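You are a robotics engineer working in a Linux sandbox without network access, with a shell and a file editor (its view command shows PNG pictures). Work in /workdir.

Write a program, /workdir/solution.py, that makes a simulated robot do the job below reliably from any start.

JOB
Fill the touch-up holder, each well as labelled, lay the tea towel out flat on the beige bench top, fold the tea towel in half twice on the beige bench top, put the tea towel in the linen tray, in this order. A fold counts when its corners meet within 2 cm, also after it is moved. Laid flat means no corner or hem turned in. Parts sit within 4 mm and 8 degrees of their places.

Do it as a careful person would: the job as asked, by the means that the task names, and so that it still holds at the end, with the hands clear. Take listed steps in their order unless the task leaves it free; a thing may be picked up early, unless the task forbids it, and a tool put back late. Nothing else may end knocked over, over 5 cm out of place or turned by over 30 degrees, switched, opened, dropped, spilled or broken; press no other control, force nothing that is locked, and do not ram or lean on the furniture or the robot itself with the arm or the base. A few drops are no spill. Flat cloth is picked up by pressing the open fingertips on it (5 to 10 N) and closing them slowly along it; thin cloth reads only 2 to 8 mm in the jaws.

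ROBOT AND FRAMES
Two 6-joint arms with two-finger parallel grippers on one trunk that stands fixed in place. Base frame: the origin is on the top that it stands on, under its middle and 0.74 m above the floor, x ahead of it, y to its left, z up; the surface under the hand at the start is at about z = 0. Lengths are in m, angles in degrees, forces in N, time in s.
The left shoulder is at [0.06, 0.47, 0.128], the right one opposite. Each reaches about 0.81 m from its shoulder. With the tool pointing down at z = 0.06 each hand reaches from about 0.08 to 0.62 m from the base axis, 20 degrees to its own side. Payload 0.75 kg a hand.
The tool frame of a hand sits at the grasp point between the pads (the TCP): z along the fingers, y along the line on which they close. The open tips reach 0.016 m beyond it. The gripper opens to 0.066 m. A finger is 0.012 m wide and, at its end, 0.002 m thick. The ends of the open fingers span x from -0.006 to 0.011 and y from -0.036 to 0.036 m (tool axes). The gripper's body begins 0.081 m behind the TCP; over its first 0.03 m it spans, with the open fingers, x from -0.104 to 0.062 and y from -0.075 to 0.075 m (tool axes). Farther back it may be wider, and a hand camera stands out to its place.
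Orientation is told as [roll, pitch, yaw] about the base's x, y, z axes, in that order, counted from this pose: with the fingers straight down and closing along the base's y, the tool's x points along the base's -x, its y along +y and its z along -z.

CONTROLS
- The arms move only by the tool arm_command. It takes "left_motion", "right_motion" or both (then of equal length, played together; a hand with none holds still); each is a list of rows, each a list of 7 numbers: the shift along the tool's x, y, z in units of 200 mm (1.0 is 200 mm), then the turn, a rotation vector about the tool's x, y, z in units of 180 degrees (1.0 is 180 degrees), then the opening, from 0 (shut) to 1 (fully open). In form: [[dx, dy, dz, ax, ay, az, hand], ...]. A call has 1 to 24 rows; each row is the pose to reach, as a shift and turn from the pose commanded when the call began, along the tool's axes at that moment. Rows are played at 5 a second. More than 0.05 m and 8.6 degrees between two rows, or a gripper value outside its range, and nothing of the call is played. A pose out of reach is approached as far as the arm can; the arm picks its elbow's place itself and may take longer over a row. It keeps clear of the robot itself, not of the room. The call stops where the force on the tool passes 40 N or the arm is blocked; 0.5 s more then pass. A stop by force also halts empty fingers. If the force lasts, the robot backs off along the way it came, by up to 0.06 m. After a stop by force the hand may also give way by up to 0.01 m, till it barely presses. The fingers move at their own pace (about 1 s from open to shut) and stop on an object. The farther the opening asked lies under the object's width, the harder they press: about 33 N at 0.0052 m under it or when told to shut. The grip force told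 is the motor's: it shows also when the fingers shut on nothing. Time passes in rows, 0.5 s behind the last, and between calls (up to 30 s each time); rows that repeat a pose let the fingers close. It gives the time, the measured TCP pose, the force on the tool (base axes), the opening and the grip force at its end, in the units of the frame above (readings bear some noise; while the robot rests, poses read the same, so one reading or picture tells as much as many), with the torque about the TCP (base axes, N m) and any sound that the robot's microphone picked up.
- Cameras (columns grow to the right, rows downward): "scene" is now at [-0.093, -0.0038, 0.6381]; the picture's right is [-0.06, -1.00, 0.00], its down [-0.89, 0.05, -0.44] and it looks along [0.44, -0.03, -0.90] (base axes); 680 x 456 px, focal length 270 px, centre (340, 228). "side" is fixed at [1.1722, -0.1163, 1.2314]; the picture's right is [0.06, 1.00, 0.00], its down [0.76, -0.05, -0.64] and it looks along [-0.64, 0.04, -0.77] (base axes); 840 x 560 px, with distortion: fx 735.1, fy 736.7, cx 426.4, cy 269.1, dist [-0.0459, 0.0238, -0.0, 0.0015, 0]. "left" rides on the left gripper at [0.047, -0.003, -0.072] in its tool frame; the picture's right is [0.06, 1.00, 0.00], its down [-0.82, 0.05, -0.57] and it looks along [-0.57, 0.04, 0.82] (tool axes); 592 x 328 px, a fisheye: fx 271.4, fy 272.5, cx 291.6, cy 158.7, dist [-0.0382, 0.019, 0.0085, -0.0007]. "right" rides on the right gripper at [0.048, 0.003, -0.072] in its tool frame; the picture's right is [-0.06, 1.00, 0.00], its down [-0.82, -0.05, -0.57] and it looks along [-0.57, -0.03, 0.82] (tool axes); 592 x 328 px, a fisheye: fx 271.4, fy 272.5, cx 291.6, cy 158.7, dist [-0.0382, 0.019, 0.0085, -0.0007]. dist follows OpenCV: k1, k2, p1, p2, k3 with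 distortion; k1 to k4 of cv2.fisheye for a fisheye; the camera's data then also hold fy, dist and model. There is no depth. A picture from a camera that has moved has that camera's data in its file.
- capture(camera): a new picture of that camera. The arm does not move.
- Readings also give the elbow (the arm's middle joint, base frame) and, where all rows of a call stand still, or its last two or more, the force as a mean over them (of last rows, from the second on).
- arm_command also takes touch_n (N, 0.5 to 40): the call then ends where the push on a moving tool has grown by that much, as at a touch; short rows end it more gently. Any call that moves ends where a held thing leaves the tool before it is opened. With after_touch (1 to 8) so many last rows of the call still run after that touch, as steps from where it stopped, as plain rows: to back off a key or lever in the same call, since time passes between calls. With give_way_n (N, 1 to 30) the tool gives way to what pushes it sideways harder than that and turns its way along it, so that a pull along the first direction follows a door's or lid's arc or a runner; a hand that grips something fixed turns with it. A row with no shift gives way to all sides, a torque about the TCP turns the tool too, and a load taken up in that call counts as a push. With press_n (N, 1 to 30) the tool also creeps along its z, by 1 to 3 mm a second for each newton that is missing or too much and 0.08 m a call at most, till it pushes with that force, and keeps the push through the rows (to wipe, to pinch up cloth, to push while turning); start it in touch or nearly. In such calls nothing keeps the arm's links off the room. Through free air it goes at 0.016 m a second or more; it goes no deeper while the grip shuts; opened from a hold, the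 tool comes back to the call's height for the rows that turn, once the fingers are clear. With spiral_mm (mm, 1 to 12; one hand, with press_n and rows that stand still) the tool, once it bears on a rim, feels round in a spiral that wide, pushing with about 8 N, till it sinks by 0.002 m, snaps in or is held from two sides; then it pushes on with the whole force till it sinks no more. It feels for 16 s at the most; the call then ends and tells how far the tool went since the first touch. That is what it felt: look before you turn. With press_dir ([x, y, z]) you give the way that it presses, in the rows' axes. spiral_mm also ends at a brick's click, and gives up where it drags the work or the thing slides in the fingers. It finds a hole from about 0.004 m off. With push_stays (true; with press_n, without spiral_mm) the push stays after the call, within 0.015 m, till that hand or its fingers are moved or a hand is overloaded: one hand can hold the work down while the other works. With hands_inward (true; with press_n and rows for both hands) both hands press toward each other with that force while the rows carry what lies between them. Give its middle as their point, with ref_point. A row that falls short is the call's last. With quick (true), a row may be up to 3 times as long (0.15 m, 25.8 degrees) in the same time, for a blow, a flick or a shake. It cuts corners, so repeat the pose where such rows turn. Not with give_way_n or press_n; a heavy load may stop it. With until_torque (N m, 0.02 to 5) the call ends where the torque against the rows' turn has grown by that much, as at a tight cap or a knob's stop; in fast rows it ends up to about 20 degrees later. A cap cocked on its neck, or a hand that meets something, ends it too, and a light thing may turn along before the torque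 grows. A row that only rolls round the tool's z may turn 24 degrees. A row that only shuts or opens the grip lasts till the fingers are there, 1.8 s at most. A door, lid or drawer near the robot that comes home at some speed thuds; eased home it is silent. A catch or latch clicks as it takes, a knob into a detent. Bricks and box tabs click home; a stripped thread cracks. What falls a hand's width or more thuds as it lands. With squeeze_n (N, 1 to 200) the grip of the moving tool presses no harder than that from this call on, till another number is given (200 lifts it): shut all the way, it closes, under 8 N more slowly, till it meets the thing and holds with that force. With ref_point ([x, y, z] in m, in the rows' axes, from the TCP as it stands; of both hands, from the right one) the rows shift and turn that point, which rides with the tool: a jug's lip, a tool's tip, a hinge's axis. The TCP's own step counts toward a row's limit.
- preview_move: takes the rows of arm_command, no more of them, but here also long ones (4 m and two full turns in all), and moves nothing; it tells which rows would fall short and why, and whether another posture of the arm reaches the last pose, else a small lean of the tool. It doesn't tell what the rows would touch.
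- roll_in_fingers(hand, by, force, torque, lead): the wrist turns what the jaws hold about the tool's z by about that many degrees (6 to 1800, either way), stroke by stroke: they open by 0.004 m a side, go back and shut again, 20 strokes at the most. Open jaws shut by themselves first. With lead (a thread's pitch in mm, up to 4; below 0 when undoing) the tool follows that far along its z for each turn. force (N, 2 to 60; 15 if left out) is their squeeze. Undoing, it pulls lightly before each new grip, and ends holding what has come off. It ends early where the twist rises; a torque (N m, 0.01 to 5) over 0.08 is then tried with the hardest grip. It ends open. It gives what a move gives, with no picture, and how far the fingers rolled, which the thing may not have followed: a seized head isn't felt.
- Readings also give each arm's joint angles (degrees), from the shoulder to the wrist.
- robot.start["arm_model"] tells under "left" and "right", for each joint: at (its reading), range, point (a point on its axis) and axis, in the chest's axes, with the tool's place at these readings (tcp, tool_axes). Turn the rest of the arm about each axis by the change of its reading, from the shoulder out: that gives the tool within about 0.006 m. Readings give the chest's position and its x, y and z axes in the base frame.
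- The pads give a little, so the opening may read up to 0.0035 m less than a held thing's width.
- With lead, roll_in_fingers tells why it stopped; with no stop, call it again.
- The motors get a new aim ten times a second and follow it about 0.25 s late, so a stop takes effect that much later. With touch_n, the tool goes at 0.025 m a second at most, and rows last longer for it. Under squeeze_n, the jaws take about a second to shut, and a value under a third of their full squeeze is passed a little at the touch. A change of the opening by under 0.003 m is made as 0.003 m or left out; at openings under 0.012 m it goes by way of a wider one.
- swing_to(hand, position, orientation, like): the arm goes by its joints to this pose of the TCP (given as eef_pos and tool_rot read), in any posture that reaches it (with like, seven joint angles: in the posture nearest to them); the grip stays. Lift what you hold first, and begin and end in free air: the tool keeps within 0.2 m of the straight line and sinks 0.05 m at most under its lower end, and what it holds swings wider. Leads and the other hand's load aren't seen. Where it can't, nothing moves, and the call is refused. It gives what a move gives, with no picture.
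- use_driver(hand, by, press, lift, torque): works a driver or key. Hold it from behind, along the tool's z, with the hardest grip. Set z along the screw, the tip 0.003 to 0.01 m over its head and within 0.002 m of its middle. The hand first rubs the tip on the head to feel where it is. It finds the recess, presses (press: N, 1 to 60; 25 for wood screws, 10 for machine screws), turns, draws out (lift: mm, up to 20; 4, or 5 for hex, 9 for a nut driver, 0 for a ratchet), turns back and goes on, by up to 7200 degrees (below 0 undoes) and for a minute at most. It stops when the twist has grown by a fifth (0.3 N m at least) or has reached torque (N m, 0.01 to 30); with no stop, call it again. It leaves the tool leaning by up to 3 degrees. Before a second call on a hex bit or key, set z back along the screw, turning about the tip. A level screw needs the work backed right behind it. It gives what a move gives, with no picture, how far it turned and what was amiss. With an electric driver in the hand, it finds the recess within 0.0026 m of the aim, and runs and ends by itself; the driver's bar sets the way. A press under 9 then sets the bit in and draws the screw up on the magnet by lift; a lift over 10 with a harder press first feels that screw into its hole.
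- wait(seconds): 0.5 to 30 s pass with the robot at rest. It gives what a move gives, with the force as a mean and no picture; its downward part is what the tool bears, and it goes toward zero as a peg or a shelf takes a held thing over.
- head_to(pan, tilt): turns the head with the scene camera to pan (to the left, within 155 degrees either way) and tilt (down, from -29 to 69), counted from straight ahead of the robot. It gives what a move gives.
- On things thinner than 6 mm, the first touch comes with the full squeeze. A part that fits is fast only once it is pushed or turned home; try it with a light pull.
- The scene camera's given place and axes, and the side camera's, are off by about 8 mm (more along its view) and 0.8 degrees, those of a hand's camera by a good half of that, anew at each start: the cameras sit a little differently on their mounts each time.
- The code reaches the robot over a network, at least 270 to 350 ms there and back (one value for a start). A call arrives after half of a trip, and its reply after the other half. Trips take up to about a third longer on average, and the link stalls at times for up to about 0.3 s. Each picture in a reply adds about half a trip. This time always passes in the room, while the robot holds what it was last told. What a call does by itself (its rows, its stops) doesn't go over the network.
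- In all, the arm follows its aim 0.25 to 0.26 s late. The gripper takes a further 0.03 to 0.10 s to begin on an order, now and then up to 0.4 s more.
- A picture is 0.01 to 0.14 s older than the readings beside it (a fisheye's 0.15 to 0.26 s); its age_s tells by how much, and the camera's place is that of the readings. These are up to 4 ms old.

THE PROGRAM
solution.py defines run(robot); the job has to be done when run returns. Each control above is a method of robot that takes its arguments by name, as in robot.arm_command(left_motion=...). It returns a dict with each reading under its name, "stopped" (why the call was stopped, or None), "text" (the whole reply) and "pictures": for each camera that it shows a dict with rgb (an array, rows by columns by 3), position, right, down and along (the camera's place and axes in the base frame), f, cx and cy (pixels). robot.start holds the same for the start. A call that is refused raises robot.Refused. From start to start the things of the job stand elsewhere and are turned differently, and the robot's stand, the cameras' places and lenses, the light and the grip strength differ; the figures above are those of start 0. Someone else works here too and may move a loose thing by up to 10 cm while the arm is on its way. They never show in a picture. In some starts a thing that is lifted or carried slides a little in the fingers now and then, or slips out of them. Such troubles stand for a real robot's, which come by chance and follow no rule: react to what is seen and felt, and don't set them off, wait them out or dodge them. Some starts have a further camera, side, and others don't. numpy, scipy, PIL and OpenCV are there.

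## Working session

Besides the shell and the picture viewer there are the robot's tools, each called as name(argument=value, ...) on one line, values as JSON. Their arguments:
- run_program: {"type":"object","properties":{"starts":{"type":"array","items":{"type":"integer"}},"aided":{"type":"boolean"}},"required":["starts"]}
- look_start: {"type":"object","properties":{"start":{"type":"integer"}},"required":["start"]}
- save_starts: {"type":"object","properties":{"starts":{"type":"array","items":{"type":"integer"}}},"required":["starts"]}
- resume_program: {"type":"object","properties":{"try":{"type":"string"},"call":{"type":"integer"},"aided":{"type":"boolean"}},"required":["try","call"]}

Start 0 reads:
t: 0.0
left_eef_pos: [0.3122, 0.3221, 0.3442]
left_tool_rot: [0.3, 0.3, 0.0]
left_contact_force: [0.7, 0.6, -0.5]
left_ft_torque: [-0.03, -0.04, -0.01]
left_finger_gap: 0.066
left_grip_force: 0.1
left_joint angles: [30.4, -8.4, 0.0, 76.8, -0.1, 112.1, 30.4]
left_elbow: [0.0729, 0.4621, 0.434]
right_eef_pos: [0.3508, -0.0512, 0.2183]
right_tool_rot: [-0.7, 0.4, 0.0]
right_contact_force: [0.7, 0.3, 0.4]
right_ft_torque: [-0.04, 0.03, 0.01]
right_finger_gap: 0.066
right_grip_force: 0.1
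right_joint angles: [55.2, 35.9, 0.0, 38.2, 0.0, 106.7, 55.1]
right_elbow: [0.188, -0.2859, 0.3361]
chest position: [0.0001, 0.0001, 0.1282]
chest axes: [[1.0, 0.0, 0.0], [0.0, 1.0, 0.0], [0.0, 0.0, 1.0]]
head pan, tilt: [-3.2, 63.6]
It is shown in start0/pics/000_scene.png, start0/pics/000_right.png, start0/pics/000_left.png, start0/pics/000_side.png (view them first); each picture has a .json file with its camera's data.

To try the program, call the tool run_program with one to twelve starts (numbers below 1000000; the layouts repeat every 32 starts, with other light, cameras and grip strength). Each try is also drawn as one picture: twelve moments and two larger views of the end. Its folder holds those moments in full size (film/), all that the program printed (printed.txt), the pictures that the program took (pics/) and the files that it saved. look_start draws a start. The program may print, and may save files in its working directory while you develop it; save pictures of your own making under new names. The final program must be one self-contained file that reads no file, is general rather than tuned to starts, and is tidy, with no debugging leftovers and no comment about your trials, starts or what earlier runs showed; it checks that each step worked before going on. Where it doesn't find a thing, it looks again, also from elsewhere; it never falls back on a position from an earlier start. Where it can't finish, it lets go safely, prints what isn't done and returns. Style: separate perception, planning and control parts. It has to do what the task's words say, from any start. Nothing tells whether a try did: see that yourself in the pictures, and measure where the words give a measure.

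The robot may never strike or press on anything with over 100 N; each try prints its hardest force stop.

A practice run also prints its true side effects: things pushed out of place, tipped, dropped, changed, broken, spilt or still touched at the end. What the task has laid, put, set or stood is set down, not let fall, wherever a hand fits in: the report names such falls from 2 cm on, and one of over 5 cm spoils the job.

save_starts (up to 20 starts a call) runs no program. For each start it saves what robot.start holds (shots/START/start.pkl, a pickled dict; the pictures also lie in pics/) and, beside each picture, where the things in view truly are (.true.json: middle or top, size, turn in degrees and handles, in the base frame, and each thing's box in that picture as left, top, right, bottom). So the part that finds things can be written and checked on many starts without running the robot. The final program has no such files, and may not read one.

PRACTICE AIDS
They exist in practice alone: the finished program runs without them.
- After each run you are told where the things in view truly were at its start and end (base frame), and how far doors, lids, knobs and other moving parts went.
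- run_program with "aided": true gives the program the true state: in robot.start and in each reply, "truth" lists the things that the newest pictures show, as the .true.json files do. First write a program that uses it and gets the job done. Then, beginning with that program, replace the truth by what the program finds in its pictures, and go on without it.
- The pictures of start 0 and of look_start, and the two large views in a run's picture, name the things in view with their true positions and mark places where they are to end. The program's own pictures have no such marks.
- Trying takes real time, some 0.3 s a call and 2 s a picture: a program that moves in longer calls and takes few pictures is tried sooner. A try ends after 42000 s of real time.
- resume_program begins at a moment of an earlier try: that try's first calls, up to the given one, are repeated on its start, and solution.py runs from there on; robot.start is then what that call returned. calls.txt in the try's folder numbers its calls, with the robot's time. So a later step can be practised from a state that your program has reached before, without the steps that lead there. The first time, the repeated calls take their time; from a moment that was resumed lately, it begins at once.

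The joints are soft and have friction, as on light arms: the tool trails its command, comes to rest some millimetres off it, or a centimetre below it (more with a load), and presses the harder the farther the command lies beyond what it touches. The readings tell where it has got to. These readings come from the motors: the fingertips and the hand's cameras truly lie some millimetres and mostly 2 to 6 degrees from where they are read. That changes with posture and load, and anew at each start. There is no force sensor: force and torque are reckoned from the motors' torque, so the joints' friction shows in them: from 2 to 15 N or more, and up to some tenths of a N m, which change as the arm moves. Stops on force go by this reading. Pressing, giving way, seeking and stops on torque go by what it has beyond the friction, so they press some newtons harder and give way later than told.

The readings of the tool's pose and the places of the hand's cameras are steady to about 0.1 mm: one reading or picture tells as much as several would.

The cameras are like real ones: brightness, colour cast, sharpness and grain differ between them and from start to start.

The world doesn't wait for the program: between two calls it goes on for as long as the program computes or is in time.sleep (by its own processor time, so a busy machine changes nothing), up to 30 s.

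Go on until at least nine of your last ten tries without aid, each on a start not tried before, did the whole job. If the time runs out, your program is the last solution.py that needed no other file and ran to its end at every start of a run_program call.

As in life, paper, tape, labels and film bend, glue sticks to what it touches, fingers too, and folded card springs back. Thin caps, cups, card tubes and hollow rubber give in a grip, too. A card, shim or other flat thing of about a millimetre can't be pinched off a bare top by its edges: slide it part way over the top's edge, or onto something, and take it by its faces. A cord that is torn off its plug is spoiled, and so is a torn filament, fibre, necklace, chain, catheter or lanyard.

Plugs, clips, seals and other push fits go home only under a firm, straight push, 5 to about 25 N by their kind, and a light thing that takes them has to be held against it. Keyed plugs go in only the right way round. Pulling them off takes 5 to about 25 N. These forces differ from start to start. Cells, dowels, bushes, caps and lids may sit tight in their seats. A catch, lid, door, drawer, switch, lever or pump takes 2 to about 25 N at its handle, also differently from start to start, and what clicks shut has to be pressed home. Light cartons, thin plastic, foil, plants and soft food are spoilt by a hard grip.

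```bash
cd /workdir; ls -laR . | head -60; nproc; free -g; python3 -V; pip list 2>/dev/null | head -50
```

```text
.:
total 16
drwxr-xr-x  4 agent agent 4096 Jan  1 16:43 .
drwxr-xr-x 22 root  root  4096 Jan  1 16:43 ..
drwxr-xr-x  2 agent agent 4096 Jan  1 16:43 pics
drwxr-xr-x  3 agent agent 4096 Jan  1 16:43 start0

./pics:
total 8
drwxr-xr-x 2 agent agent 4096 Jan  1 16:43 .
drwxr-xr-x 4 agent agent 4096 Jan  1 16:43 ..

./start0:
total 12
drwxr-xr-x 3 agent agent 4096 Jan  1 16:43 .
drwxr-xr-x 4 agent agent 4096 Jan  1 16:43 ..
drwxr-xr-x 2 agent agent 4096 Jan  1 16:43 pics

./start0/pics:
total 1648
drwxr-xr-x 2 agent agent   4096 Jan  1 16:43 .
drwxr-xr-x 3 agent agent   4096 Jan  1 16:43 ..
-rw-r--r-- 1 agent agent    273 Jan  1  1970 000_left.json
-rw-r--r-- 1 agent agent 230934 Jan  1  1970 000_left.png
-rw-r--r-- 1 agent agent    277 Jan  1  1970 000_right.json
-rw-r--r-- 1 agent agent 271707 Jan  1  1970 000_right.png
-rw-r--r-- 1 agent agent    199 Jan  1  1970 000_scene.json
-rw-r--r-- 1 agent agent 468863 Jan  1  1970 000_scene.png
-rw-r--r-- 1 agent agent    272 Jan  1  1970 000_side.json
-rw-r--r-- 1 agent agent 681504 Jan  1  1970 000_side.png
2
               total        used        free      shared  buff/cache   available
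Mem:               3           0           3           0           0           3
Swap:              0           0           0
Python 3.13.15
```

View /workdir/start0/pics/000_scene.png

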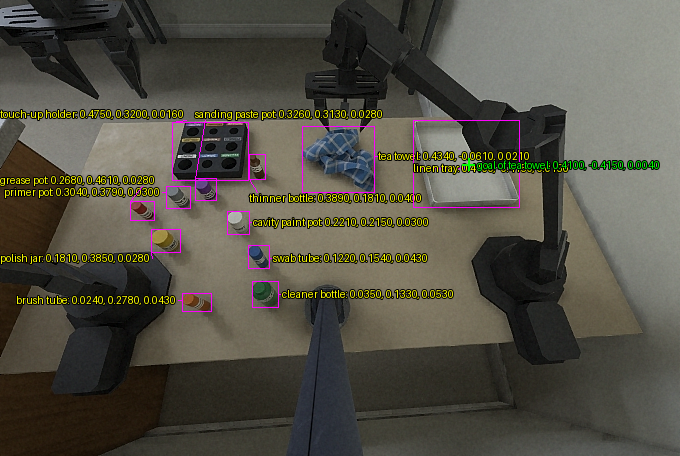

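View /workdir/start0/pics/000_side.png

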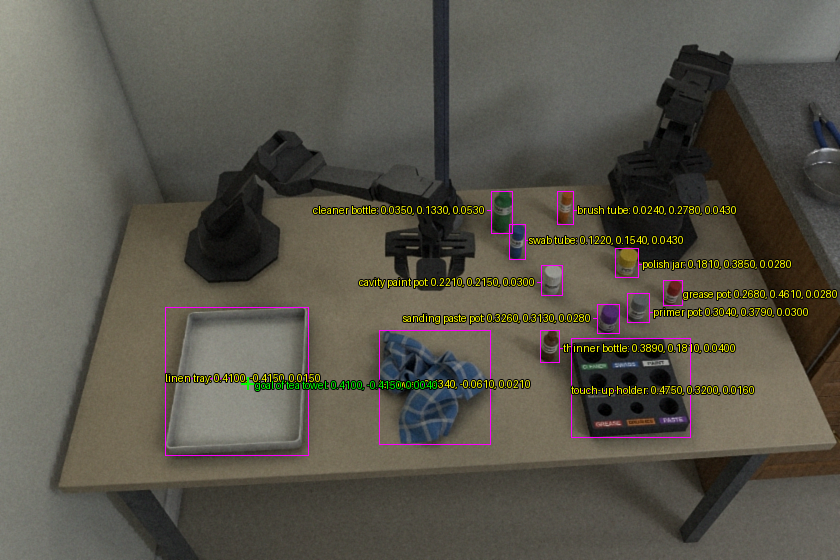

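View /workdir/start0/pics/000_left.png

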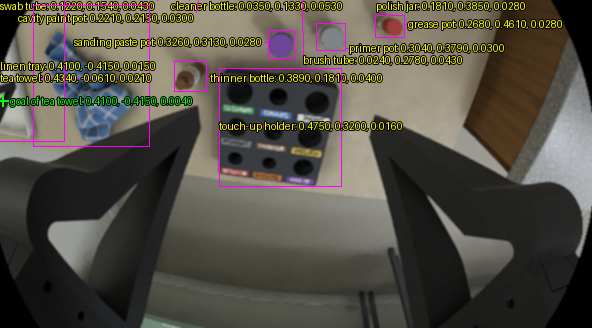

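View /workdir/start0/pics/000_right.png

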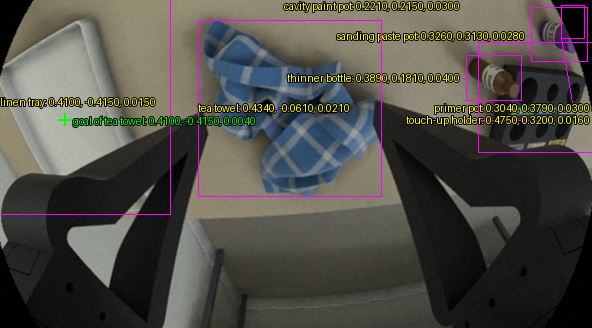

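save_starts(starts=[0,1,2,3,4,5,6,7,8,9,10,11,12,13,14,15])

```text
shots/0: start.pkl, pics/000_scene.true.json, pics/000_right.true.json, pics/000_left.true.json, pics/000_side.true.json
shots/1: start.pkl, pics/000_scene.true.json, pics/000_right.true.json, pics/000_left.true.json, pics/000_side.true.json
shots/2: start.pkl, pics/000_scene.true.json, pics/000_right.true.json, pics/000_left.true.json, pics/000_side.true.json
shots/3: start.pkl, pics/000_scene.true.json, pics/000_right.true.json, pics/000_left.true.json, pics/000_side.true.json
shots/4: start.pkl, pics/000_scene.true.json, pics/000_right.true.json, pics/000_left.true.json, pics/000_side.true.json
shots/5: start.pkl, pics/000_scene.true.json, pics/000_right.true.json, pics/000_left.true.json, pics/000_side.true.json
shots/6: start.pkl, pics/000_scene.true.json, pics/000_right.true.json, pics/000_left.true.json, pics/000_side.true.json
shots/7: start.pkl, pics/000_scene.true.json, pics/000_right.true.json, pics/000_left.true.json, pics/000_side.true.json
shots/8: start.pkl, pics/000_scene.true.json, pics/000_right.true.json, pics/000_left.true.json, pics/000_side.true.json
shots/9: start.pkl, pics/000_scene.true.json, pics/000_right.true.json, pics/000_left.true.json, pics/000_side.true.json
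shots/10: start.pkl, pics/000_scene.true.json, pics/000_right.true.json, pics/000_left.true.json, pics/000_side.true.json
shots/11: start.pkl, pics/000_scene.true.json, pics/000_right.true.json, pics/000_left.true.json, pics/000_side.true.json
shots/12: start.pkl, pics/000_scene.true.json, pics/000_right.true.json, pics/000_left.true.json, pics/000_side.true.json
shots/13: start.pkl, pics/000_scene.true.json, pics/000_right.true.json, pics/000_left.true.json, pics/000_side.true.json
shots/14: start.pkl, pics/000_scene.true.json, pics/000_right.true.json, pics/000_left.true.json, pics/000_side.true.json
shots/15: start.pkl, pics/000_scene.true.json, pics/000_right.true.json, pics/000_left.true.json, pics/000_side.true.json
```

```bash
cd /workdir; cat start0/pics/*.json; python3 -c "
import numpy, scipy, cv2, PIL; print(numpy.__version__, scipy.__version__, cv2.__version__, PIL.__version__)"; python3 -c "
import pkgutil; print(sorted(m.name for m in pkgutil.iter_modules() if not m.name.startswith('_')))"; which gcc g++ cc clang; fc-list | head; lscpu | head -30
```

```text
{"position": [0.2644, 0.3185, 0.4161], "right": [-0.061, 0.9982, 0.0056], "down": [0.8194, 0.0469, 0.5712], "along": [0.5698, 0.0395, -0.8208], "f": 271.4, "cx": 291.6, "cy": 158.7, "fy": 272.5, "dist": [-0.0382, 0.019, 0.0085, -0.0007], "model": "fisheye", "age_s": 0.241}{"position": [0.3037, -0.0475, 0.2907], "right": [0.0581, 0.9982, -0.0129], "down": [0.8203, -0.0403, 0.5704], "along": [0.5689, -0.0438, -0.8213], "f": 271.4, "cx": 291.6, "cy": 158.7, "fy": 272.5, "dist": [-0.0382, 0.019, 0.0085, -0.0007], "model": "fisheye", "age_s": 0.176}{"position": [-0.093, -0.0038, 0.6381], "right": [-0.0562, -0.9984, 0.0], "down": [-0.8943, 0.0504, -0.4446], "along": [0.4439, -0.025, -0.8957], "f": 269.9, "cx":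 340.0, "cy": 228.0, "age_s": 0.038}{"position": [1.1722, -0.1163, 1.2314], "right": [0.0631, 0.998, 0.0], "down": [0.7646, -0.0484, -0.6427], "along": [-0.6414, 0.0406, -0.7661], "f": 735.1, "cx": 426.4, "cy": 269.1, "fy": 736.7, "dist": [-0.0459, 0.0238, -0.0, 0.0015, 0], "model": "radial", "age_s": 0.04}2.3.5 1.16.1 4.12.0 12.3.0
['OpenGL', 'PIL', 'abc', 'absl', 'antigravity', 'argparse', 'array', 'ast', 'asyncio', 'base64', 'bdb', 'binascii', 'bisect', 'bz2', 'cProfile', 'calendar', 'cmath', 'cmd', 'code', 'codecs', 'codeop', 'collections', 'colorsys', 'compileall', 'concurrent', 'configparser', 'contextlib', 'contextvars', 'copy', 'copyreg', 'csv', 'ctypes', 'curses', 'cv2', 'dataclasses', 'datetime', 'dbm', 'decimal', 'difflib', 'dis', 'doctest', 'email', 'encodings', 'ensurepip', 'enum', 'etils', 'fcntl', 'filecmp', 'fileinput', 'fnmatch', 'fractions', 'fsspec', 'ftplib', 'functools', 'genericpath', 'getopt', 'getpass', 'gettext', 'glfw', 'glob', 'graphlib', 'grp', 'gzip', 'hashlib', 'heapq', 'hmac', 'html', 'http', 'idlelib', 'imaplib', 'importlib', 'importlib_resources', 'inspect', 'io', 'ipaddress', 'json', 'keyword', 'linecache', 'locale', 'logging', 'lzma', 'mailbox', 'math', 'mimetypes', 'mmap', 'modulefinder', 'mujoco', 'multiprocessing', 'netrc', 'ntpath', 'nturl2path', 'numbers', 'numpy', 'opcode', 'operator', 'optparse', 'os', 'pathlib', 'pdb', 'pickle', 'pickletools', 'pkgutil', 'platform', 'plistlib', 'poplib', 'posixpath', 'pprint', 'profile', 'pstats', 'pty', 'py_compile', 'pyclbr', 'pydoc', 'pydoc_data', 'pyexpat', 'queue', 'quopri', 'random', 're', 'readline', 'reprlib', 'resource', 'rlcompleter', 'robot_link', 'runpy', 'sched', 'scipy', 'secrets', 'select', 'selectors', 'shelve', 'shlex', 'shutil', 'signal', 'site', 'smtplib', 'socket', 'socketserver',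 'sqlite3', 'sre_compile', 'sre_constants', 'sre_parse', 'ssl', 'stat', 'statistics', 'string', 'stringprep', 'struct', 'subprocess', 'symtable', 'sysconfig', 'syslog', 'tabnanny', 'tarfile', 'tempfile', 'termios', 'test', 'textwrap', 'this', 'threading', 'timeit', 'tkinter', 'token', 'tokenize', 'tomllib', 'trace', 'traceback', 'tracemalloc', 'tty', 'turtle', 'turtledemo', 'types', 'typing', 'typing_extensions', 'unicodedata', 'unittest', 'urllib', 'uuid', 'venv', 'warnings', 'wave', 'weakref', 'webbrowser', 'wsgiref', 'xml', 'xmlrpc', 'xxlimited', 'xxlimited_35', 'xxsubtype', 'zipapp', 'zipfile', 'zipimport', 'zipp', 'zlib', 'zoneinfo']which: no gcc in (/usr/local/sbin:/usr/local/bin:/usr/sbin:/usr/bin:/sbin:/bin)
which: no g++ in (/usr/local/sbin:/usr/local/bin:/usr/sbin:/usr/bin:/sbin:/bin)
which: no cc in (/usr/local/sbin:/usr/local/bin:/usr/sbin:/usr/bin:/sbin:/bin)
which: no clang in (/usr/local/sbin:/usr/local/bin:/usr/sbin:/usr/bin:/sbin:/bin)
bash: fc-list: command not found
bash: lscpu: command not found
```

save_starts(starts=[16,17,18,19,20,21,22,23,24,25,26,27,28,29,30,31])

```text
shots/16: start.pkl, pics/000_scene.true.json, pics/000_right.true.json, pics/000_left.true.json, pics/000_side.true.json
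shots/17: start.pkl, pics/000_scene.true.json, pics/000_right.true.json, pics/000_left.true.json, pics/000_side.true.json
shots/18: start.pkl, pics/000_scene.true.json, pics/000_right.true.json, pics/000_left.true.json, pics/000_side.true.json
shots/19: start.pkl, pics/000_scene.true.json, pics/000_right.true.json, pics/000_left.true.json, pics/000_side.true.json
shots/20: start.pkl, pics/000_scene.true.json, pics/000_right.true.json, pics/000_left.true.json, pics/000_side.true.json
shots/21: start.pkl, pics/000_scene.true.json, pics/000_right.true.json, pics/000_left.true.json, pics/000_side.true.json
shots/22: start.pkl, pics/000_scene.true.json, pics/000_right.true.json, pics/000_left.true.json, pics/000_side.true.json
shots/23: start.pkl, pics/000_scene.true.json, pics/000_right.true.json, pics/000_left.true.json, pics/000_side.true.json
shots/24: start.pkl, pics/000_scene.true.json, pics/000_right.true.json, pics/000_left.true.json, pics/000_side.true.json
shots/25: start.pkl, pics/000_scene.true.json, pics/000_right.true.json, pics/000_left.true.json, pics/000_side.true.json
shots/26: start.pkl, pics/000_scene.true.json, pics/000_right.true.json, pics/000_left.true.json, pics/000_side.true.json
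shots/27: start.pkl, pics/000_scene.true.json, pics/000_right.true.json, pics/000_left.true.json, pics/000_side.true.json
shots/28: start.pkl, pics/000_scene.true.json, pics/000_right.true.json, pics/000_left.true.json, pics/000_side.true.json
shots/29: start.pkl, pics/000_scene.true.json, pics/000_right.true.json, pics/000_left.true.json, pics/000_side.true.json
shots/30: start.pkl, pics/000_scene.true.json, pics/000_right.true.json, pics/000_left.true.json, pics/000_side.true.json
shots/31: start.pkl, pics/000_scene.true.json, pics/000_right.true.json, pics/000_left.true.json, pics/000_side.true.json
```

```bash
cd /workdir; ls shots/0 shots/0/pics; cat shots/0/pics/000_scene.true.json; echo; python3 -c "
import pickle
s=pickle.load(open('shots/0/start.pkl','rb'))
for k,v in s.items():
    if k=='pictures':
        for c,p in v.items(): print(c,{a:(b if a!='rgb' else b.shape) for a,b in p.items()})
    else: print(k,':',v)
"
```

```text
shots/0:
pics
start.pkl

shots/0/pics:
000_left.json
000_left.png
000_left.true.json
000_right.json
000_right.png
000_right.true.json
000_scene.json
000_scene.png
000_scene.true.json
000_side.json
000_side.png
000_side.true.json
{"time_s": 0.0, "things": [{"name": "cleaner bottle", "centre": [0.035, 0.133, 0.053], "size": [0.04, 0.04, 0.105], "yaw": -175.0, "tilt": 0, "foot_top_z": [0.0, 0.105], "box": [252, 281, 278, 307]}, {"name": "swab tube", "centre": [0.122, 0.154, 0.043], "size": [0.027, 0.027, 0.085], "yaw": -133.0, "tilt": 0, "foot_top_z": [0.0, 0.085], "box": [248, 245, 269, 268]}, {"name": "cavity paint pot", "centre": [0.221, 0.215, 0.03], "size": [0.036, 0.036, 0.06], "yaw": 92.0, "tilt": 0, "foot_top_z": [0.0, 0.06], "box": [227, 211, 249, 234]}, {"name": "primer pot", "centre": [0.304, 0.379, 0.03], "size": [0.032, 0.032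, 0.06], "yaw": -76.0, "tilt": 0, "foot_top_z": [0.0, 0.06], "box": [166, 186, 190, 208]}, {"name": "thinner bottle", "centre": [0.389, 0.181, 0.04], "size": [0.029, 0.029, 0.08], "yaw": 47.0, "tilt": 0, "foot_top_z": [0.0, 0.08], "box": [249, 154, 265, 179]}, {"name": "polish jar", "centre": [0.181, 0.385, 0.028], "size": [0.038, 0.038, 0.055], "yaw": 116.0, "tilt": 0, "foot_top_z": [0.0, 0.055], "box": [151, 229, 180, 252]}, {"name": "grease pot", "centre": [0.268, 0.461, 0.028], "size": [0.025, 0.025, 0.055], "yaw": -78.0, "tilt": 0, "foot_top_z": [0.0, 0.055], "box": [130, 201, 154, 220]}, {"name": "brush tube", "centre": [0.024, 0.278, 0.043], "size": [0.023, 0.023, 0.085], "yaw": 170.0, "tilt": 0, "foot_top_z": [0.0, 0.085], "box": [182, 293, 211, 311]}, {"name": "sanding paste pot", "centre": [0.326, 0.313, 0.028], "size": [0.034, 0.034, 0.056], "yaw": -26.0, "tilt": 0, "foot_top_z": [0.0, 0.056], "box": [195, 178, 216, 200]}, {"name": "tea towel", "centre": [0.434, -0.061, 0.021], "corners": [[0.314, -0.132, 0.01], [0.432, -0.151, 0.018], [0.562, -0.065, 0.009], [0.45, 0.058, 0.014]], "top_z": 0.068, "own_corners": [[0.446, -0.108, 0.002], [0.314, -0.132, 0.01], [0.495, 0.01, 0.03], [0.559, -0.116, 0.001]], "lies_open": 0.22, "box": [302, 126, 374, 192]}, {"name": "beige bench top", "top": [0.26, -0.02, 0.0], "size": [1.39, 0.68], "yaw": 90.0}, {"name": "tray", "top": [0.41, -0.415, 0.004], "size": [0.234, 0.294], "yaw": 90.0}, {"name": "touch-up holder", "centre": [0.475, 0.32, 0.016], "size": [0.18, 0.188, 0.032], "yaw": 90.0, "tilt": 0, "foot_top_z": [0.0, 0.032], "box": [172, 122, 248, 180]}, {"name": "linen tray", "centre": [0.41, -0.415, 0.015], "size": [0.24, 0.3, 0.03], "yaw": 90.0, "tilt": 0, "foot_top_z": [0.0, 0.03], "box": [413, 120, 519, 207]}]}
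stopped : None
text : t: 0.0
left_eef_pos: [0.3122, 0.3221, 0.3442]
left_tool_rot: [0.3, 0.3, 0.0]
left_contact_force: [0.7, 0.6, -0.5]
left_ft_torque: [-0.03, -0.04, -0.01]
left_finger_gap: 0.066
left_grip_force: 0.1
left_joint angles: [30.4, -8.4, 0.0, 76.8, -0.1, 112.1, 30.4]
left_elbow: [0.0729, 0.4621, 0.434]
right_eef_pos: [0.3508, -0.0512, 0.2183]
right_tool_rot: [-0.7, 0.4, 0.0]
right_contact_force: [0.7, 0.3, 0.4]
right_ft_torque: [-0.04, 0.03, 0.01]
right_finger_gap: 0.066
right_grip_force: 0.1
right_joint angles: [55.2, 35.9, 0.0, 38.2, 0.0, 106.7, 55.1]
right_elbow: [0.188, -0.2859, 0.3361]
chest position: [0.0001, 0.0001, 0.1282]
chest axes: [[1.0, 0.0, 0.0], [0.0, 1.0, 0.0], [0.0, 0.0, 1.0]]
head pan, tilt: [-3.2, 63.6]
t : 0.0
left_eef_pos : [0.3122, 0.3221, 0.3442]
left_tool_rot : [0.3, 0.3, 0.0]
left_contact_force : [0.7, 0.6, -0.5]
left_ft_torque : [-0.03, -0.04, -0.01]
left_finger_gap : 0.066
left_grip_force : 0.1
left_joint angles : [30.4, -8.4, 0.0, 76.8, -0.1, 112.1, 30.4]
left_elbow : [0.0729, 0.4621, 0.434]
right_eef_pos : [0.3508, -0.0512, 0.2183]
right_tool_rot : [-0.7, 0.4, 0.0]
right_contact_force : [0.7, 0.3, 0.4]
right_ft_torque : [-0.04, 0.03, 0.01]
right_finger_gap : 0.066
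right_grip_force : 0.1
right_joint angles : [55.2, 35.9, 0.0, 38.2, 0.0, 106.7, 55.1]
right_elbow : [0.188, -0.2859, 0.3361]
chest position : [0.0001, 0.0001, 0.1282]
chest axes : [[1.0, 0.0, 0.0], [0.0, 1.0, 0.0], [0.0, 0.0, 1.0]]
head pan, tilt : [-3.2, 63.6]
scene {'position': array([-0.093 , -0.0038,  0.6381]), 'right': array([-0.0562, -0.9984,  0.    ]), 'down': array([-0.8943,  0.0504, -0.4446]), 'along': array([ 0.4439, -0.025 , -0.8957]), 'f': 269.9, 'cx': 340.0, 'cy': 228.0, 'age_s': 0.038, 'rgb': (456, 680, 3)}
right {'position': array([ 0.3037, -0.0475,  0.2907]), 'right': array([ 0.0581,  0.9982, -0.0129]), 'down': array([ 0.8203, -0.0403,  0.5704]), 'along': array([ 0.5689, -0.0438, -0.8213]), 'f': 271.4, 'cx': 291.6, 'cy': 158.7, 'fy': 272.5, 'dist': array([-0.0382,  0.019 ,  0.0085, -0.0007]), 'model': 'fisheye', 'age_s': 0.176, 'rgb': (328, 592, 3)}
left {'position': array([0.2644, 0.3185, 0.4161]), 'right': array([-0.061 ,  0.9982,  0.0056]), 'down': array([0.8194, 0.0469, 0.5712]), 'along': array([ 0.5698,  0.0395, -0.8208]), 'f': 271.4, 'cx': 291.6, 'cy': 158.7, 'fy': 272.5, 'dist': array([-0.0382,  0.019 ,  0.0085, -0.0007]), 'model': 'fisheye', 'age_s': 0.241, 'rgb': (328, 592, 3)}
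side {'position': array([ 1.1722, -0.1163,  1.2314]), 'right': array([0.0631, 0.998 , 0.    ]), 'down': array([ 0.7646, -0.0484, -0.6427]), 'along': array([-0.6414,  0.0406, -0.7661]), 'f': 735.1, 'cx': 426.4, 'cy': 269.1, 'fy': 736.7, 'dist': array([-0.0459,  0.0238, -0.    ,  0.0015,  0.    ]), 'model': 'radial', 'age_s': 0.04, 'rgb': (560, 840, 3)}
arm_model : {'left': {'at': [30.45, -8.4, 0.0, 76.79, -0.1, 112.11, 30.39], 'range': [[-175.0, 175.0], [-104.0, 70.0], [0.0, 0.0], [2.0, 178.0], [-175.0, 175.0], [-105.0, 126.0], [-175.0, 175.0]], 'point': [[0.06, 0.47, -0.048], [0.06, 0.47, 0.0], [0.06, 0.47, 0.0], [0.073, 0.4623, 0.3055], [0.2333, 0.3681, 0.3792], [0.3135, 0.321, 0.416], [0.3128, 0.3216, 0.3112]], 'axis': [[0.0, 0.0, -1.0], [0.5067, 0.8621, 0.0], [0.0, 0.0, 0.0], [0.5067, 0.8621, 0.0], [-0.8015, 0.4711, -0.3682], [0.5061, 0.8624, 0.0017], [0.0067, -0.0059, 1.0]], 'slides': [False, False, False, False, False, False, False], 'tcp': [0.3122, 0.3222, 0.2162], 'tool_axes': [[-1.0, -0.0006, 0.0059], [-0.0005, 1.0, 0.0059], [-0.0059, 0.0059, -1.0]]}, 'right': {'at': [55.23, 35.92, 0.0, 38.2, -0.01, 106.72, 55.14], 'range': [[-175.0, 175.0], [-104.0, 70.0], [0.0, 0.0], [2.0, 178.0], [-175.0, 175.0], [-105.0, 126.0], [-175.0, 175.0]], 'point': [[0.06, -0.47, -0.048], [0.06, -0.47, 0.0], [0.06, -0.47, 0.0], [0.1879, -0.2858, 0.2081], [0.2976, -0.1278, 0.2628], [0.3524, -0.0488, 0.2902], [0.3516, -0.0501, 0.1854]], 'axis': [[0.0, 0.0, 1.0], [-0.8214, 0.5703, 0.0], [0.0, 0.0, 0.0], [-0.8214, 0.5703, 0.0], [0.5485, 0.7901, 0.2737], [-0.8214, 0.5703, -0.0001], [-0.0082, -0.012, -0.9999]], 'slides': [False, False, False, False, False, False, False], 'tcp': [0.3509, -0.0512, 0.0904], 'tool_axes': [[-1.0, -0.0007, 0.0074], [-0.0008, 0.9999, -0.012], [-0.0074, -0.012, -0.9999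]]}}
```

```bash
cd /workdir; mkdir -p tmp; cat > tmp/mont.py <<'E'
import pickle,cv2,numpy as np
for g in range(4):
    ims=[]
    for s in range(g*8,g*8+8):
        st=pickle.load(open(f'shots/{s}/start.pkl','rb'))
        im=st['pictures']['scene']['rgb'][...,::-1].copy()
        im=im[60:400]
        cv2.putText(im,str(s),(5,25),0,0.9,(0,255,255),2)
        ims.append(im)
    M=np.vstack([np.hstack(ims[i:i+2]) for i in range(0,8,2)])
    cv2.imwrite(f'tmp/m{g}.png',M)
E
python3 tmp/mont.py; python3 - <<'E'
import json,glob,pickle
for s in range(32):
    th={}
    for f in glob.glob(f'/workdir/shots/{s}/pics/*.true.json'):
        for t in json.load(open(f))['things']: th[t['name']]=t
    st=pickle.load(open(f'/workdir/shots/{s}/start.pkl','rb'))
    print(s, st['head pan, tilt'], st['left_eef_pos'],st['right_eef_pos'], st['chest position'],list(st['pictures']))
    for n in ['touch-up holder','linen tray','beige bench top','tea towel']:
        t=th.get(n,{})
        print('    ',n,t.get('centre',t.get('top')),t.get('size'),t.get('yaw'),t.get('lies_open'))
    print('    ',[n for n in th if n not in ['touch-up holder','linen tray','beige bench top','tea towel']]) if s<4 else None
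E
```

```text
0 [-3.2, 63.6] [0.3122, 0.3221, 0.3442] [0.3508, -0.0512, 0.2183] [0.0001, 0.0001, 0.1282] ['scene', 'right', 'left', 'side']
     touch-up holder [0.475, 0.32, 0.016] [0.18, 0.188, 0.032] 90.0 None
     linen tray [0.41, -0.415, 0.015] [0.24, 0.3, 0.03] 90.0 None
     beige bench top [0.26, -0.02, 0.0] [1.39, 0.68] 90.0 None
     tea towel [0.434, -0.061, 0.021] None None 0.22
     ['cleaner bottle', 'swab tube', 'cavity paint pot', 'primer pot', 'thinner bottle', 'polish jar', 'grease pot', 'brush tube', 'sanding paste pot', 'tray']
1 [11.4, 54.8] [0.3335, 0.2534, 0.2732] [0.3412, -0.0947, 0.2189] [-0.0001, -0.0, 0.128] ['scene', 'right', 'left', 'side']
     touch-up holder [0.475, 0.27, 0.016] [0.18, 0.188, 0.032] 90.0 None
     linen tray [0.41, -0.465, 0.015] [0.24, 0.3, 0.03] 90.0 None
     beige bench top [0.26, -0.07, 0.0] [1.39, 0.68] 90.0 None
     tea towel [0.381, -0.07, 0.023] None None 0.22
     ['cleaner bottle', 'swab tube', 'cavity paint pot', 'primer pot', 'thinner bottle', 'polish jar', 'grease pot', 'brush tube', 'sanding paste pot', 'tray']
2 [13.2, 61.8] [0.3574, 0.2629, 0.2495] [0.2827, -0.0652, 0.2638] [-0.0, -0.0002, 0.1281] ['scene', 'right', 'left', 'side']
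     touch-up holder [0.475, 0.27, 0.016] [0.18, 0.188, 0.032] 90.0 None
     linen tray None None None None
     beige bench top [0.26, -0.07, 0.0] [1.39, 0.68] 90.0 None
     tea towel [0.38, -0.105, 0.023] None None 0.22
     ['cleaner bottle', 'swab tube', 'cavity paint pot', 'primer pot', 'thinner bottle', 'polish jar', 'grease pot', 'brush tube', 'sanding paste pot', 'tray']
3 [11.7, 67.0] [0.4474, 0.3819, 0.2203] [0.3511, -0.0478, 0.2188] [-0.0001, -0.0, 0.1279] ['scene', 'right', 'left', 'side']
     touch-up holder [0.425, 0.27, 0.016] [0.18, 0.188, 0.032] 90.0 None
     linen tray None None None None
     beige bench top [0.21, -0.07, 0.0] [1.39, 0.68] 90.0 None
     tea towel [0.422, -0.061, 0.026] None None 0.2
     ['cleaner bottle', 'swab tube', 'cavity paint pot', 'primer pot', 'thinner bottle', 'polish jar', 'grease pot', 'brush tube', 'sanding paste pot', 'tray']
4 [17.1, 64.0] [0.3523, 0.3862, 0.3237] [0.2899, -0.0075, 0.2178] [0.0, 0.0001, 0.1279] ['scene', 'right', 'left', 'side']
     touch-up holder [0.425, 0.32, 0.016] [0.18, 0.188, 0.032] 90.0 None
     linen tray None None None None
     beige bench top [0.21, -0.02, 0.0] [1.39, 0.68] 90.0 None
     tea towel [0.357, -0.031, 0.021] None None 0.25
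5 [13.1, 62.5] [0.3151, 0.2763, 0.3047] [0.3508, -0.0489, 0.2183] [-0.0, 0.0, 0.1281] ['scene', 'right', 'left', 'side']
     touch-up holder [0.475, 0.27, 0.016] [0.18, 0.188, 0.032] 90.0 None
     linen tray None None None None
     beige bench top [0.26, -0.07, 0.0] [1.39, 0.68] 90.0 None
     tea towel [0.433, -0.066, 0.023] None None 0.24
6 [6.3, 64.7] [0.3415, 0.0964, 0.2403] [0.3142, -0.1641, 0.2568] [-0.0002, -0.0, 0.1279] ['scene', 'right', 'left', 'side']
     touch-up holder [0.425, 0.22, 0.016] [0.18, 0.188, 0.032] 90.0 None
     linen tray [0.36, -0.515, 0.015] [0.24, 0.3, 0.03] 90.0 None
     beige bench top [0.21, -0.12, 0.0] [1.39, 0.68] 90.0 None
     tea towel [0.348, -0.089, 0.021] None None 0.25
7 [11.6, 60.9] [0.3418, 0.2423, 0.2653] [0.339, -0.1015, 0.2194] [0.0001, 0.0001, 0.128] ['scene', 'right', 'left', 'side']
     touch-up holder [0.475, 0.27, 0.016] [0.18, 0.188, 0.032] 90.0 None
     linen tray [0.41, -0.465, 0.015] [0.24, 0.3, 0.03] 90.0 None
     beige bench top [0.26, -0.07, 0.0] [1.39, 0.68] 90.0 None
     tea towel [0.472, -0.051, 0.021] None None 0.26
8 [7.9, 61.9] [0.3247, 0.1428, 0.244] [0.2791, -0.0781, 0.2681] [-0.0, 0.0, 0.128] ['scene', 'right', 'left', 'side']
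     touch-up holder [0.425, 0.22, 0.016] [0.18, 0.188, 0.032] 90.0 None
     linen tray None None None None
     beige bench top [0.21, -0.12, 0.0] [1.39, 0.68] 90.0 None
     tea towel [0.323, -0.058, 0.024] None None 0.21
9 [11.0, 63.6] [0.3766, 0.2975, 0.26] [0.3458, -0.0778, 0.2189] [-0.0002, 0.0001, 0.1279] ['scene', 'right', 'left', 'side']
     touch-up holder [0.475, 0.27, 0.016] [0.18, 0.188, 0.032] 90.0 None
     linen tray [0.41, -0.465, 0.015] [0.24, 0.3, 0.03] 90.0 None
     beige bench top [0.26, -0.07, 0.0] [1.39, 0.68] 90.0 None
     tea towel [0.454, -0.046, 0.021] None None 0.24
10 [12.8, 52.6] [0.3264, 0.2617, 0.2214] [0.349, -0.0615, 0.2185] [-0.0001, -0.0001, 0.1281] ['scene', 'right', 'left', 'side']
     touch-up holder [0.475, 0.27, 0.016] [0.18, 0.188, 0.032] 90.0 None
     linen tray None None None None
     beige bench top [0.26, -0.07, 0.0] [1.39, 0.68] 90.0 None
     tea towel [0.447, -0.029, 0.022] None None 0.24
11 [10.8, 57.9] [0.3151, 0.2756, 0.26] [0.2895, -0.0124, 0.2186] [0.0001, 0.0002, 0.128] ['scene', 'right', 'left', 'side']
     touch-up holder [0.475, 0.27, 0.016] [0.18, 0.188, 0.032] 90.0 None
     linen tray None None None None
     beige bench top [0.26, -0.07, 0.0] [1.39, 0.68] 90.0 None
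     tea towel [0.39, -0.061, 0.024] None None 0.22
12 [11.4, 62.2] [0.3502, 0.293, 0.2213] [0.3961, -0.4699, 0.2172] [0.0, -0.0001, 0.1279] ['scene', 'right', 'left', 'side']
     touch-up holder [0.475, 0.27, 0.016] [0.18, 0.188, 0.032] 90.0 None
     linen tray [0.41, -0.465, 0.015] [0.24, 0.3, 0.03] 90.0 None
     beige bench top [0.26, -0.07, 0.0] [1.39, 0.68] 90.0 None
     tea towel [0.449, -0.078, 0.023] None None 0.23
13 [11.3, 60.4] [0.3172, 0.1583, 0.2584] [0.3431, -0.0896, 0.219] [-0.0002, 0.0, 0.1278] ['scene', 'right', 'left', 'side']
     touch-up holder [0.475, 0.27, 0.016] [0.18, 0.188, 0.032] 90.0 None
     linen tray [0.41, -0.465, 0.015] [0.24, 0.3, 0.03] 90.0 None
     beige bench top [0.26, -0.07, 0.0] [1.39, 0.68] 90.0 None
     tea towel [0.357, -0.1, 0.024] None None 0.22
14 [-2.5, 64.1] [0.2687, 0.2308, 0.3211] [0.2897, -0.0177, 0.2189] [-0.0001, 0.0002, 0.128] ['scene', 'right', 'left', 'side']
     touch-up holder [0.475, 0.32, 0.016] [0.18, 0.188, 0.032] 90.0 None
     linen tray None None None None
     beige bench top [0.26, -0.02, 0.0] [1.39, 0.68] 90.0 None
     tea towel [0.368, -0.026, 0.021] None None 0.27
15 [12.9, 57.3] [0.3246, 0.2647, 0.2948] [0.3476, -0.0685, 0.2192] [-0.0, -0.0001, 0.1279] ['scene', 'right', 'left', 'side']
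     touch-up holder [0.475, 0.27, 0.016] [0.18, 0.188, 0.032] 90.0 None
     linen tray None None None None
     beige bench top [0.26, -0.07, 0.0] [1.39, 0.68] 90.0 None
     tea towel [0.358, -0.075, 0.023] None None 0.22
16 [12.0, 61.2] [0.3396, 0.3036, 0.2618] [0.3506, -0.0504, 0.218] [-0.0001, 0.0001, 0.1281] ['scene', 'right', 'left', 'side']
     touch-up holder [0.475, 0.27, 0.016] [0.18, 0.188, 0.032] 90.0 None
     linen tray None None None None
     beige bench top [0.26, -0.07, 0.0] [1.39, 0.68] 90.0 None
     tea towel [0.388, -0.096, 0.021] None None 0.26
17 [10.1, 59.9] [0.3696, 0.195, 0.2207] [0.351, -0.0492, 0.2185] [0.0, -0.0, 0.128] ['scene', 'right', 'left', 'side']
     touch-up holder [0.475, 0.27, 0.016] [0.18, 0.188, 0.032] 90.0 None
     linen tray None None None None
     beige bench top [0.26, -0.07, 0.0] [1.39, 0.68] 90.0 None
     tea towel [0.367, -0.067, 0.024] None None 0.25
18 [7.6, 62.6] [0.3665, 0.2025, 0.2199] [0.3508, -0.0482, 0.2181] [0.0001, 0.0, 0.128] ['scene', 'right', 'left', 'side']
     touch-up holder [0.425, 0.22, 0.016] [0.18, 0.188, 0.032] 90.0 None
     linen tray None None None None
     beige bench top [0.21, -0.12, 0.0] [1.39, 0.68] 90.0 None
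     tea towel [0.348, -0.139, 0.023] None None 0.25
19 [8.1, 61.3] [0.3204, 0.1516, 0.2204] [0.3271, -0.1354, 0.22] [0.0001, 0.0, 0.1281] ['scene', 'right', 'left', 'side']
     touch-up holder [0.425, 0.22, 0.016] [0.18, 0.188, 0.032] 90.0 None
     linen tray [0.36, -0.515, 0.015] [0.24, 0.3, 0.03] 90.0 None
     beige bench top [0.21, -0.12, 0.0] [1.39, 0.68] 90.0 None
     tea towel [0.373, -0.113, 0.021] None None 0.24
20 [7.4, 53.2] [0.3411, 0.0962, 0.2195] [0.3057, -0.1791, 0.2521] [0.0, -0.0, 0.1279] ['scene', 'right', 'left', 'side']
     touch-up holder [0.475, 0.22, 0.016] [0.18, 0.188, 0.032] 90.0 None
     linen tray [0.41, -0.515, 0.015] [0.24, 0.3, 0.03] 90.0 None
     beige bench top [0.26, -0.12, 0.0] [1.39, 0.68] 90.0 None
     tea towel [0.412, -0.126, 0.024] None None 0.22
21 [11.0, 52.8] [0.3483, 0.2323, 0.2207] [0.349, -0.0606, 0.2181] [0.0, 0.0, 0.128] ['scene', 'right', 'left', 'side']
     touch-up holder [0.475, 0.27, 0.016] [0.18, 0.188, 0.032] 90.0 None
     linen tray None None None None
     beige bench top [0.26, -0.07, 0.0] [1.39, 0.68] 90.0 None
     tea towel [0.449, -0.028, 0.021] None None 0.25
22 [9.7, 60.2] [0.3479, 0.2991, 0.2213] [0.2899, -0.0101, 0.2189] [0.0002, 0.0002, 0.1279] ['scene', 'right', 'left', 'side']
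     touch-up holder [0.475, 0.27, 0.016] [0.18, 0.188, 0.032] 90.0 None
     linen tray None None None None
     beige bench top [0.26, -0.07, 0.0] [1.39, 0.68] 90.0 None
     tea towel [0.339, -0.054, 0.026] None None 0.19
23 [9.5, 59.1] [0.3078, 0.1757, 0.2575] [0.2762, -0.0917, 0.2784] [-0.0002, -0.0001, 0.1281] ['scene', 'right', 'left', 'side']
     touch-up holder [0.475, 0.27, 0.016] [0.18, 0.188, 0.032] 90.0 None
     linen tray None None None None
     beige bench top [0.26, -0.07, 0.0] [1.39, 0.68] 90.0 None
     tea towel [0.436, -0.105, 0.023] None None 0.22
24 [9.8, 57.5] [0.2812, 0.216, 0.299] [0.3972, -0.4705, 0.2949] [0.0001, 0.0001, 0.1279] ['scene', 'right', 'left', 'side']
     touch-up holder [0.475, 0.27, 0.016] [0.18, 0.188, 0.032] 90.0 None
     linen tray [0.41, -0.465, 0.015] [0.24, 0.3, 0.03] 90.0 None
     beige bench top [0.26, -0.07, 0.0] [1.39, 0.68] 90.0 None
     tea towel [0.44, -0.042, 0.021] None None 0.24
25 [8.0, 52.9] [0.31, 0.1721, 0.2422] [0.3201, -0.152, 0.2444] [0.0, 0.0002, 0.1281] ['scene', 'right', 'left', 'side']
     touch-up holder [0.475, 0.22, 0.016] [0.18, 0.188, 0.032] 90.0 None
     linen tray [0.41, -0.515, 0.015] [0.24, 0.3, 0.03] 90.0 None
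     beige bench top [0.26, -0.12, 0.0] [1.39, 0.68] 90.0 None
     tea towel [0.437, -0.105, 0.022] None None 0.22
26 [10.5, 56.9] [0.3107, 0.1711, 0.2827] [0.2809, -0.0731, 0.2598] [-0.0001, 0.0001, 0.1279] ['scene', 'right', 'left', 'side']
     touch-up holder [0.475, 0.27, 0.016] [0.18, 0.188, 0.032] 90.0 None
     linen tray None None None None
     beige bench top [0.26, -0.07, 0.0] [1.39, 0.68] 90.0 None
     tea towel [0.388, -0.059, 0.024] None None 0.23
27 [10.2, 60.2] [0.2967, 0.1947, 0.3052] [0.3321, -0.1242, 0.2453] [0.0001, 0.0002, 0.1281] ['scene', 'right', 'left', 'side']
     touch-up holder [0.475, 0.27, 0.016] [0.18, 0.188, 0.032] 90.0 None
     linen tray [0.41, -0.465, 0.015] [0.24, 0.3, 0.03] 90.0 None
     beige bench top [0.26, -0.07, 0.0] [1.39, 0.68] 90.0 None
     tea towel [0.429, -0.059, 0.02] None None 0.27
28 [11.6, 56.4] [0.3921, 0.2985, 0.2209] [0.3529, -0.0291, 0.2158] [-0.0, 0.0001, 0.1281] ['scene', 'right', 'left', 'side']
     touch-up holder [0.425, 0.27, 0.016] [0.18, 0.188, 0.032] 90.0 None
     linen tray None None None None
     beige bench top [0.21, -0.07, 0.0] [1.39, 0.68] 90.0 None
     tea towel [0.375, -0.023, 0.021] None None 0.25
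29 [10.0, 61.0] [0.336, 0.2494, 0.2718] [0.3472, -0.068, 0.2189] [-0.0001, -0.0, 0.1279] ['scene', 'right', 'left', 'side']
     touch-up holder [0.475, 0.27, 0.016] [0.18, 0.188, 0.032] 90.0 None
     linen tray None None None None
     beige bench top [0.26, -0.07, 0.0] [1.39, 0.68] 90.0 None
     tea towel [0.379, -0.087, 0.025] None None 0.21
30 [11.9, 58.6] [0.2917, 0.2011, 0.2676] [0.3965, -0.4697, 0.264] [0.0, -0.0, 0.1279] ['scene', 'right', 'left', 'side']
     touch-up holder [0.475, 0.27, 0.016] [0.18, 0.188, 0.032] 90.0 None
     linen tray [0.41, -0.465, 0.015] [0.24, 0.3, 0.03] 90.0 None
     beige bench top [0.26, -0.07, 0.0] [1.39, 0.68] 90.0 None
     tea towel [0.44, -0.073, 0.023] None None 0.22
31 [12.7, 58.8] [0.3123, 0.2789, 0.3173] [0.3516, -0.0412, 0.2189] [-0.0001, 0.0, 0.1281] ['scene', 'right', 'left', 'side']
     touch-up holder [0.475, 0.27, 0.016] [0.18, 0.188, 0.032] 90.0 None
     linen tray None None None None
     beige bench top [0.26, -0.07, 0.0] [1.39, 0.68] 90.0 None
     tea towel [0.405, -0.064, 0.023] None None 0.22
```

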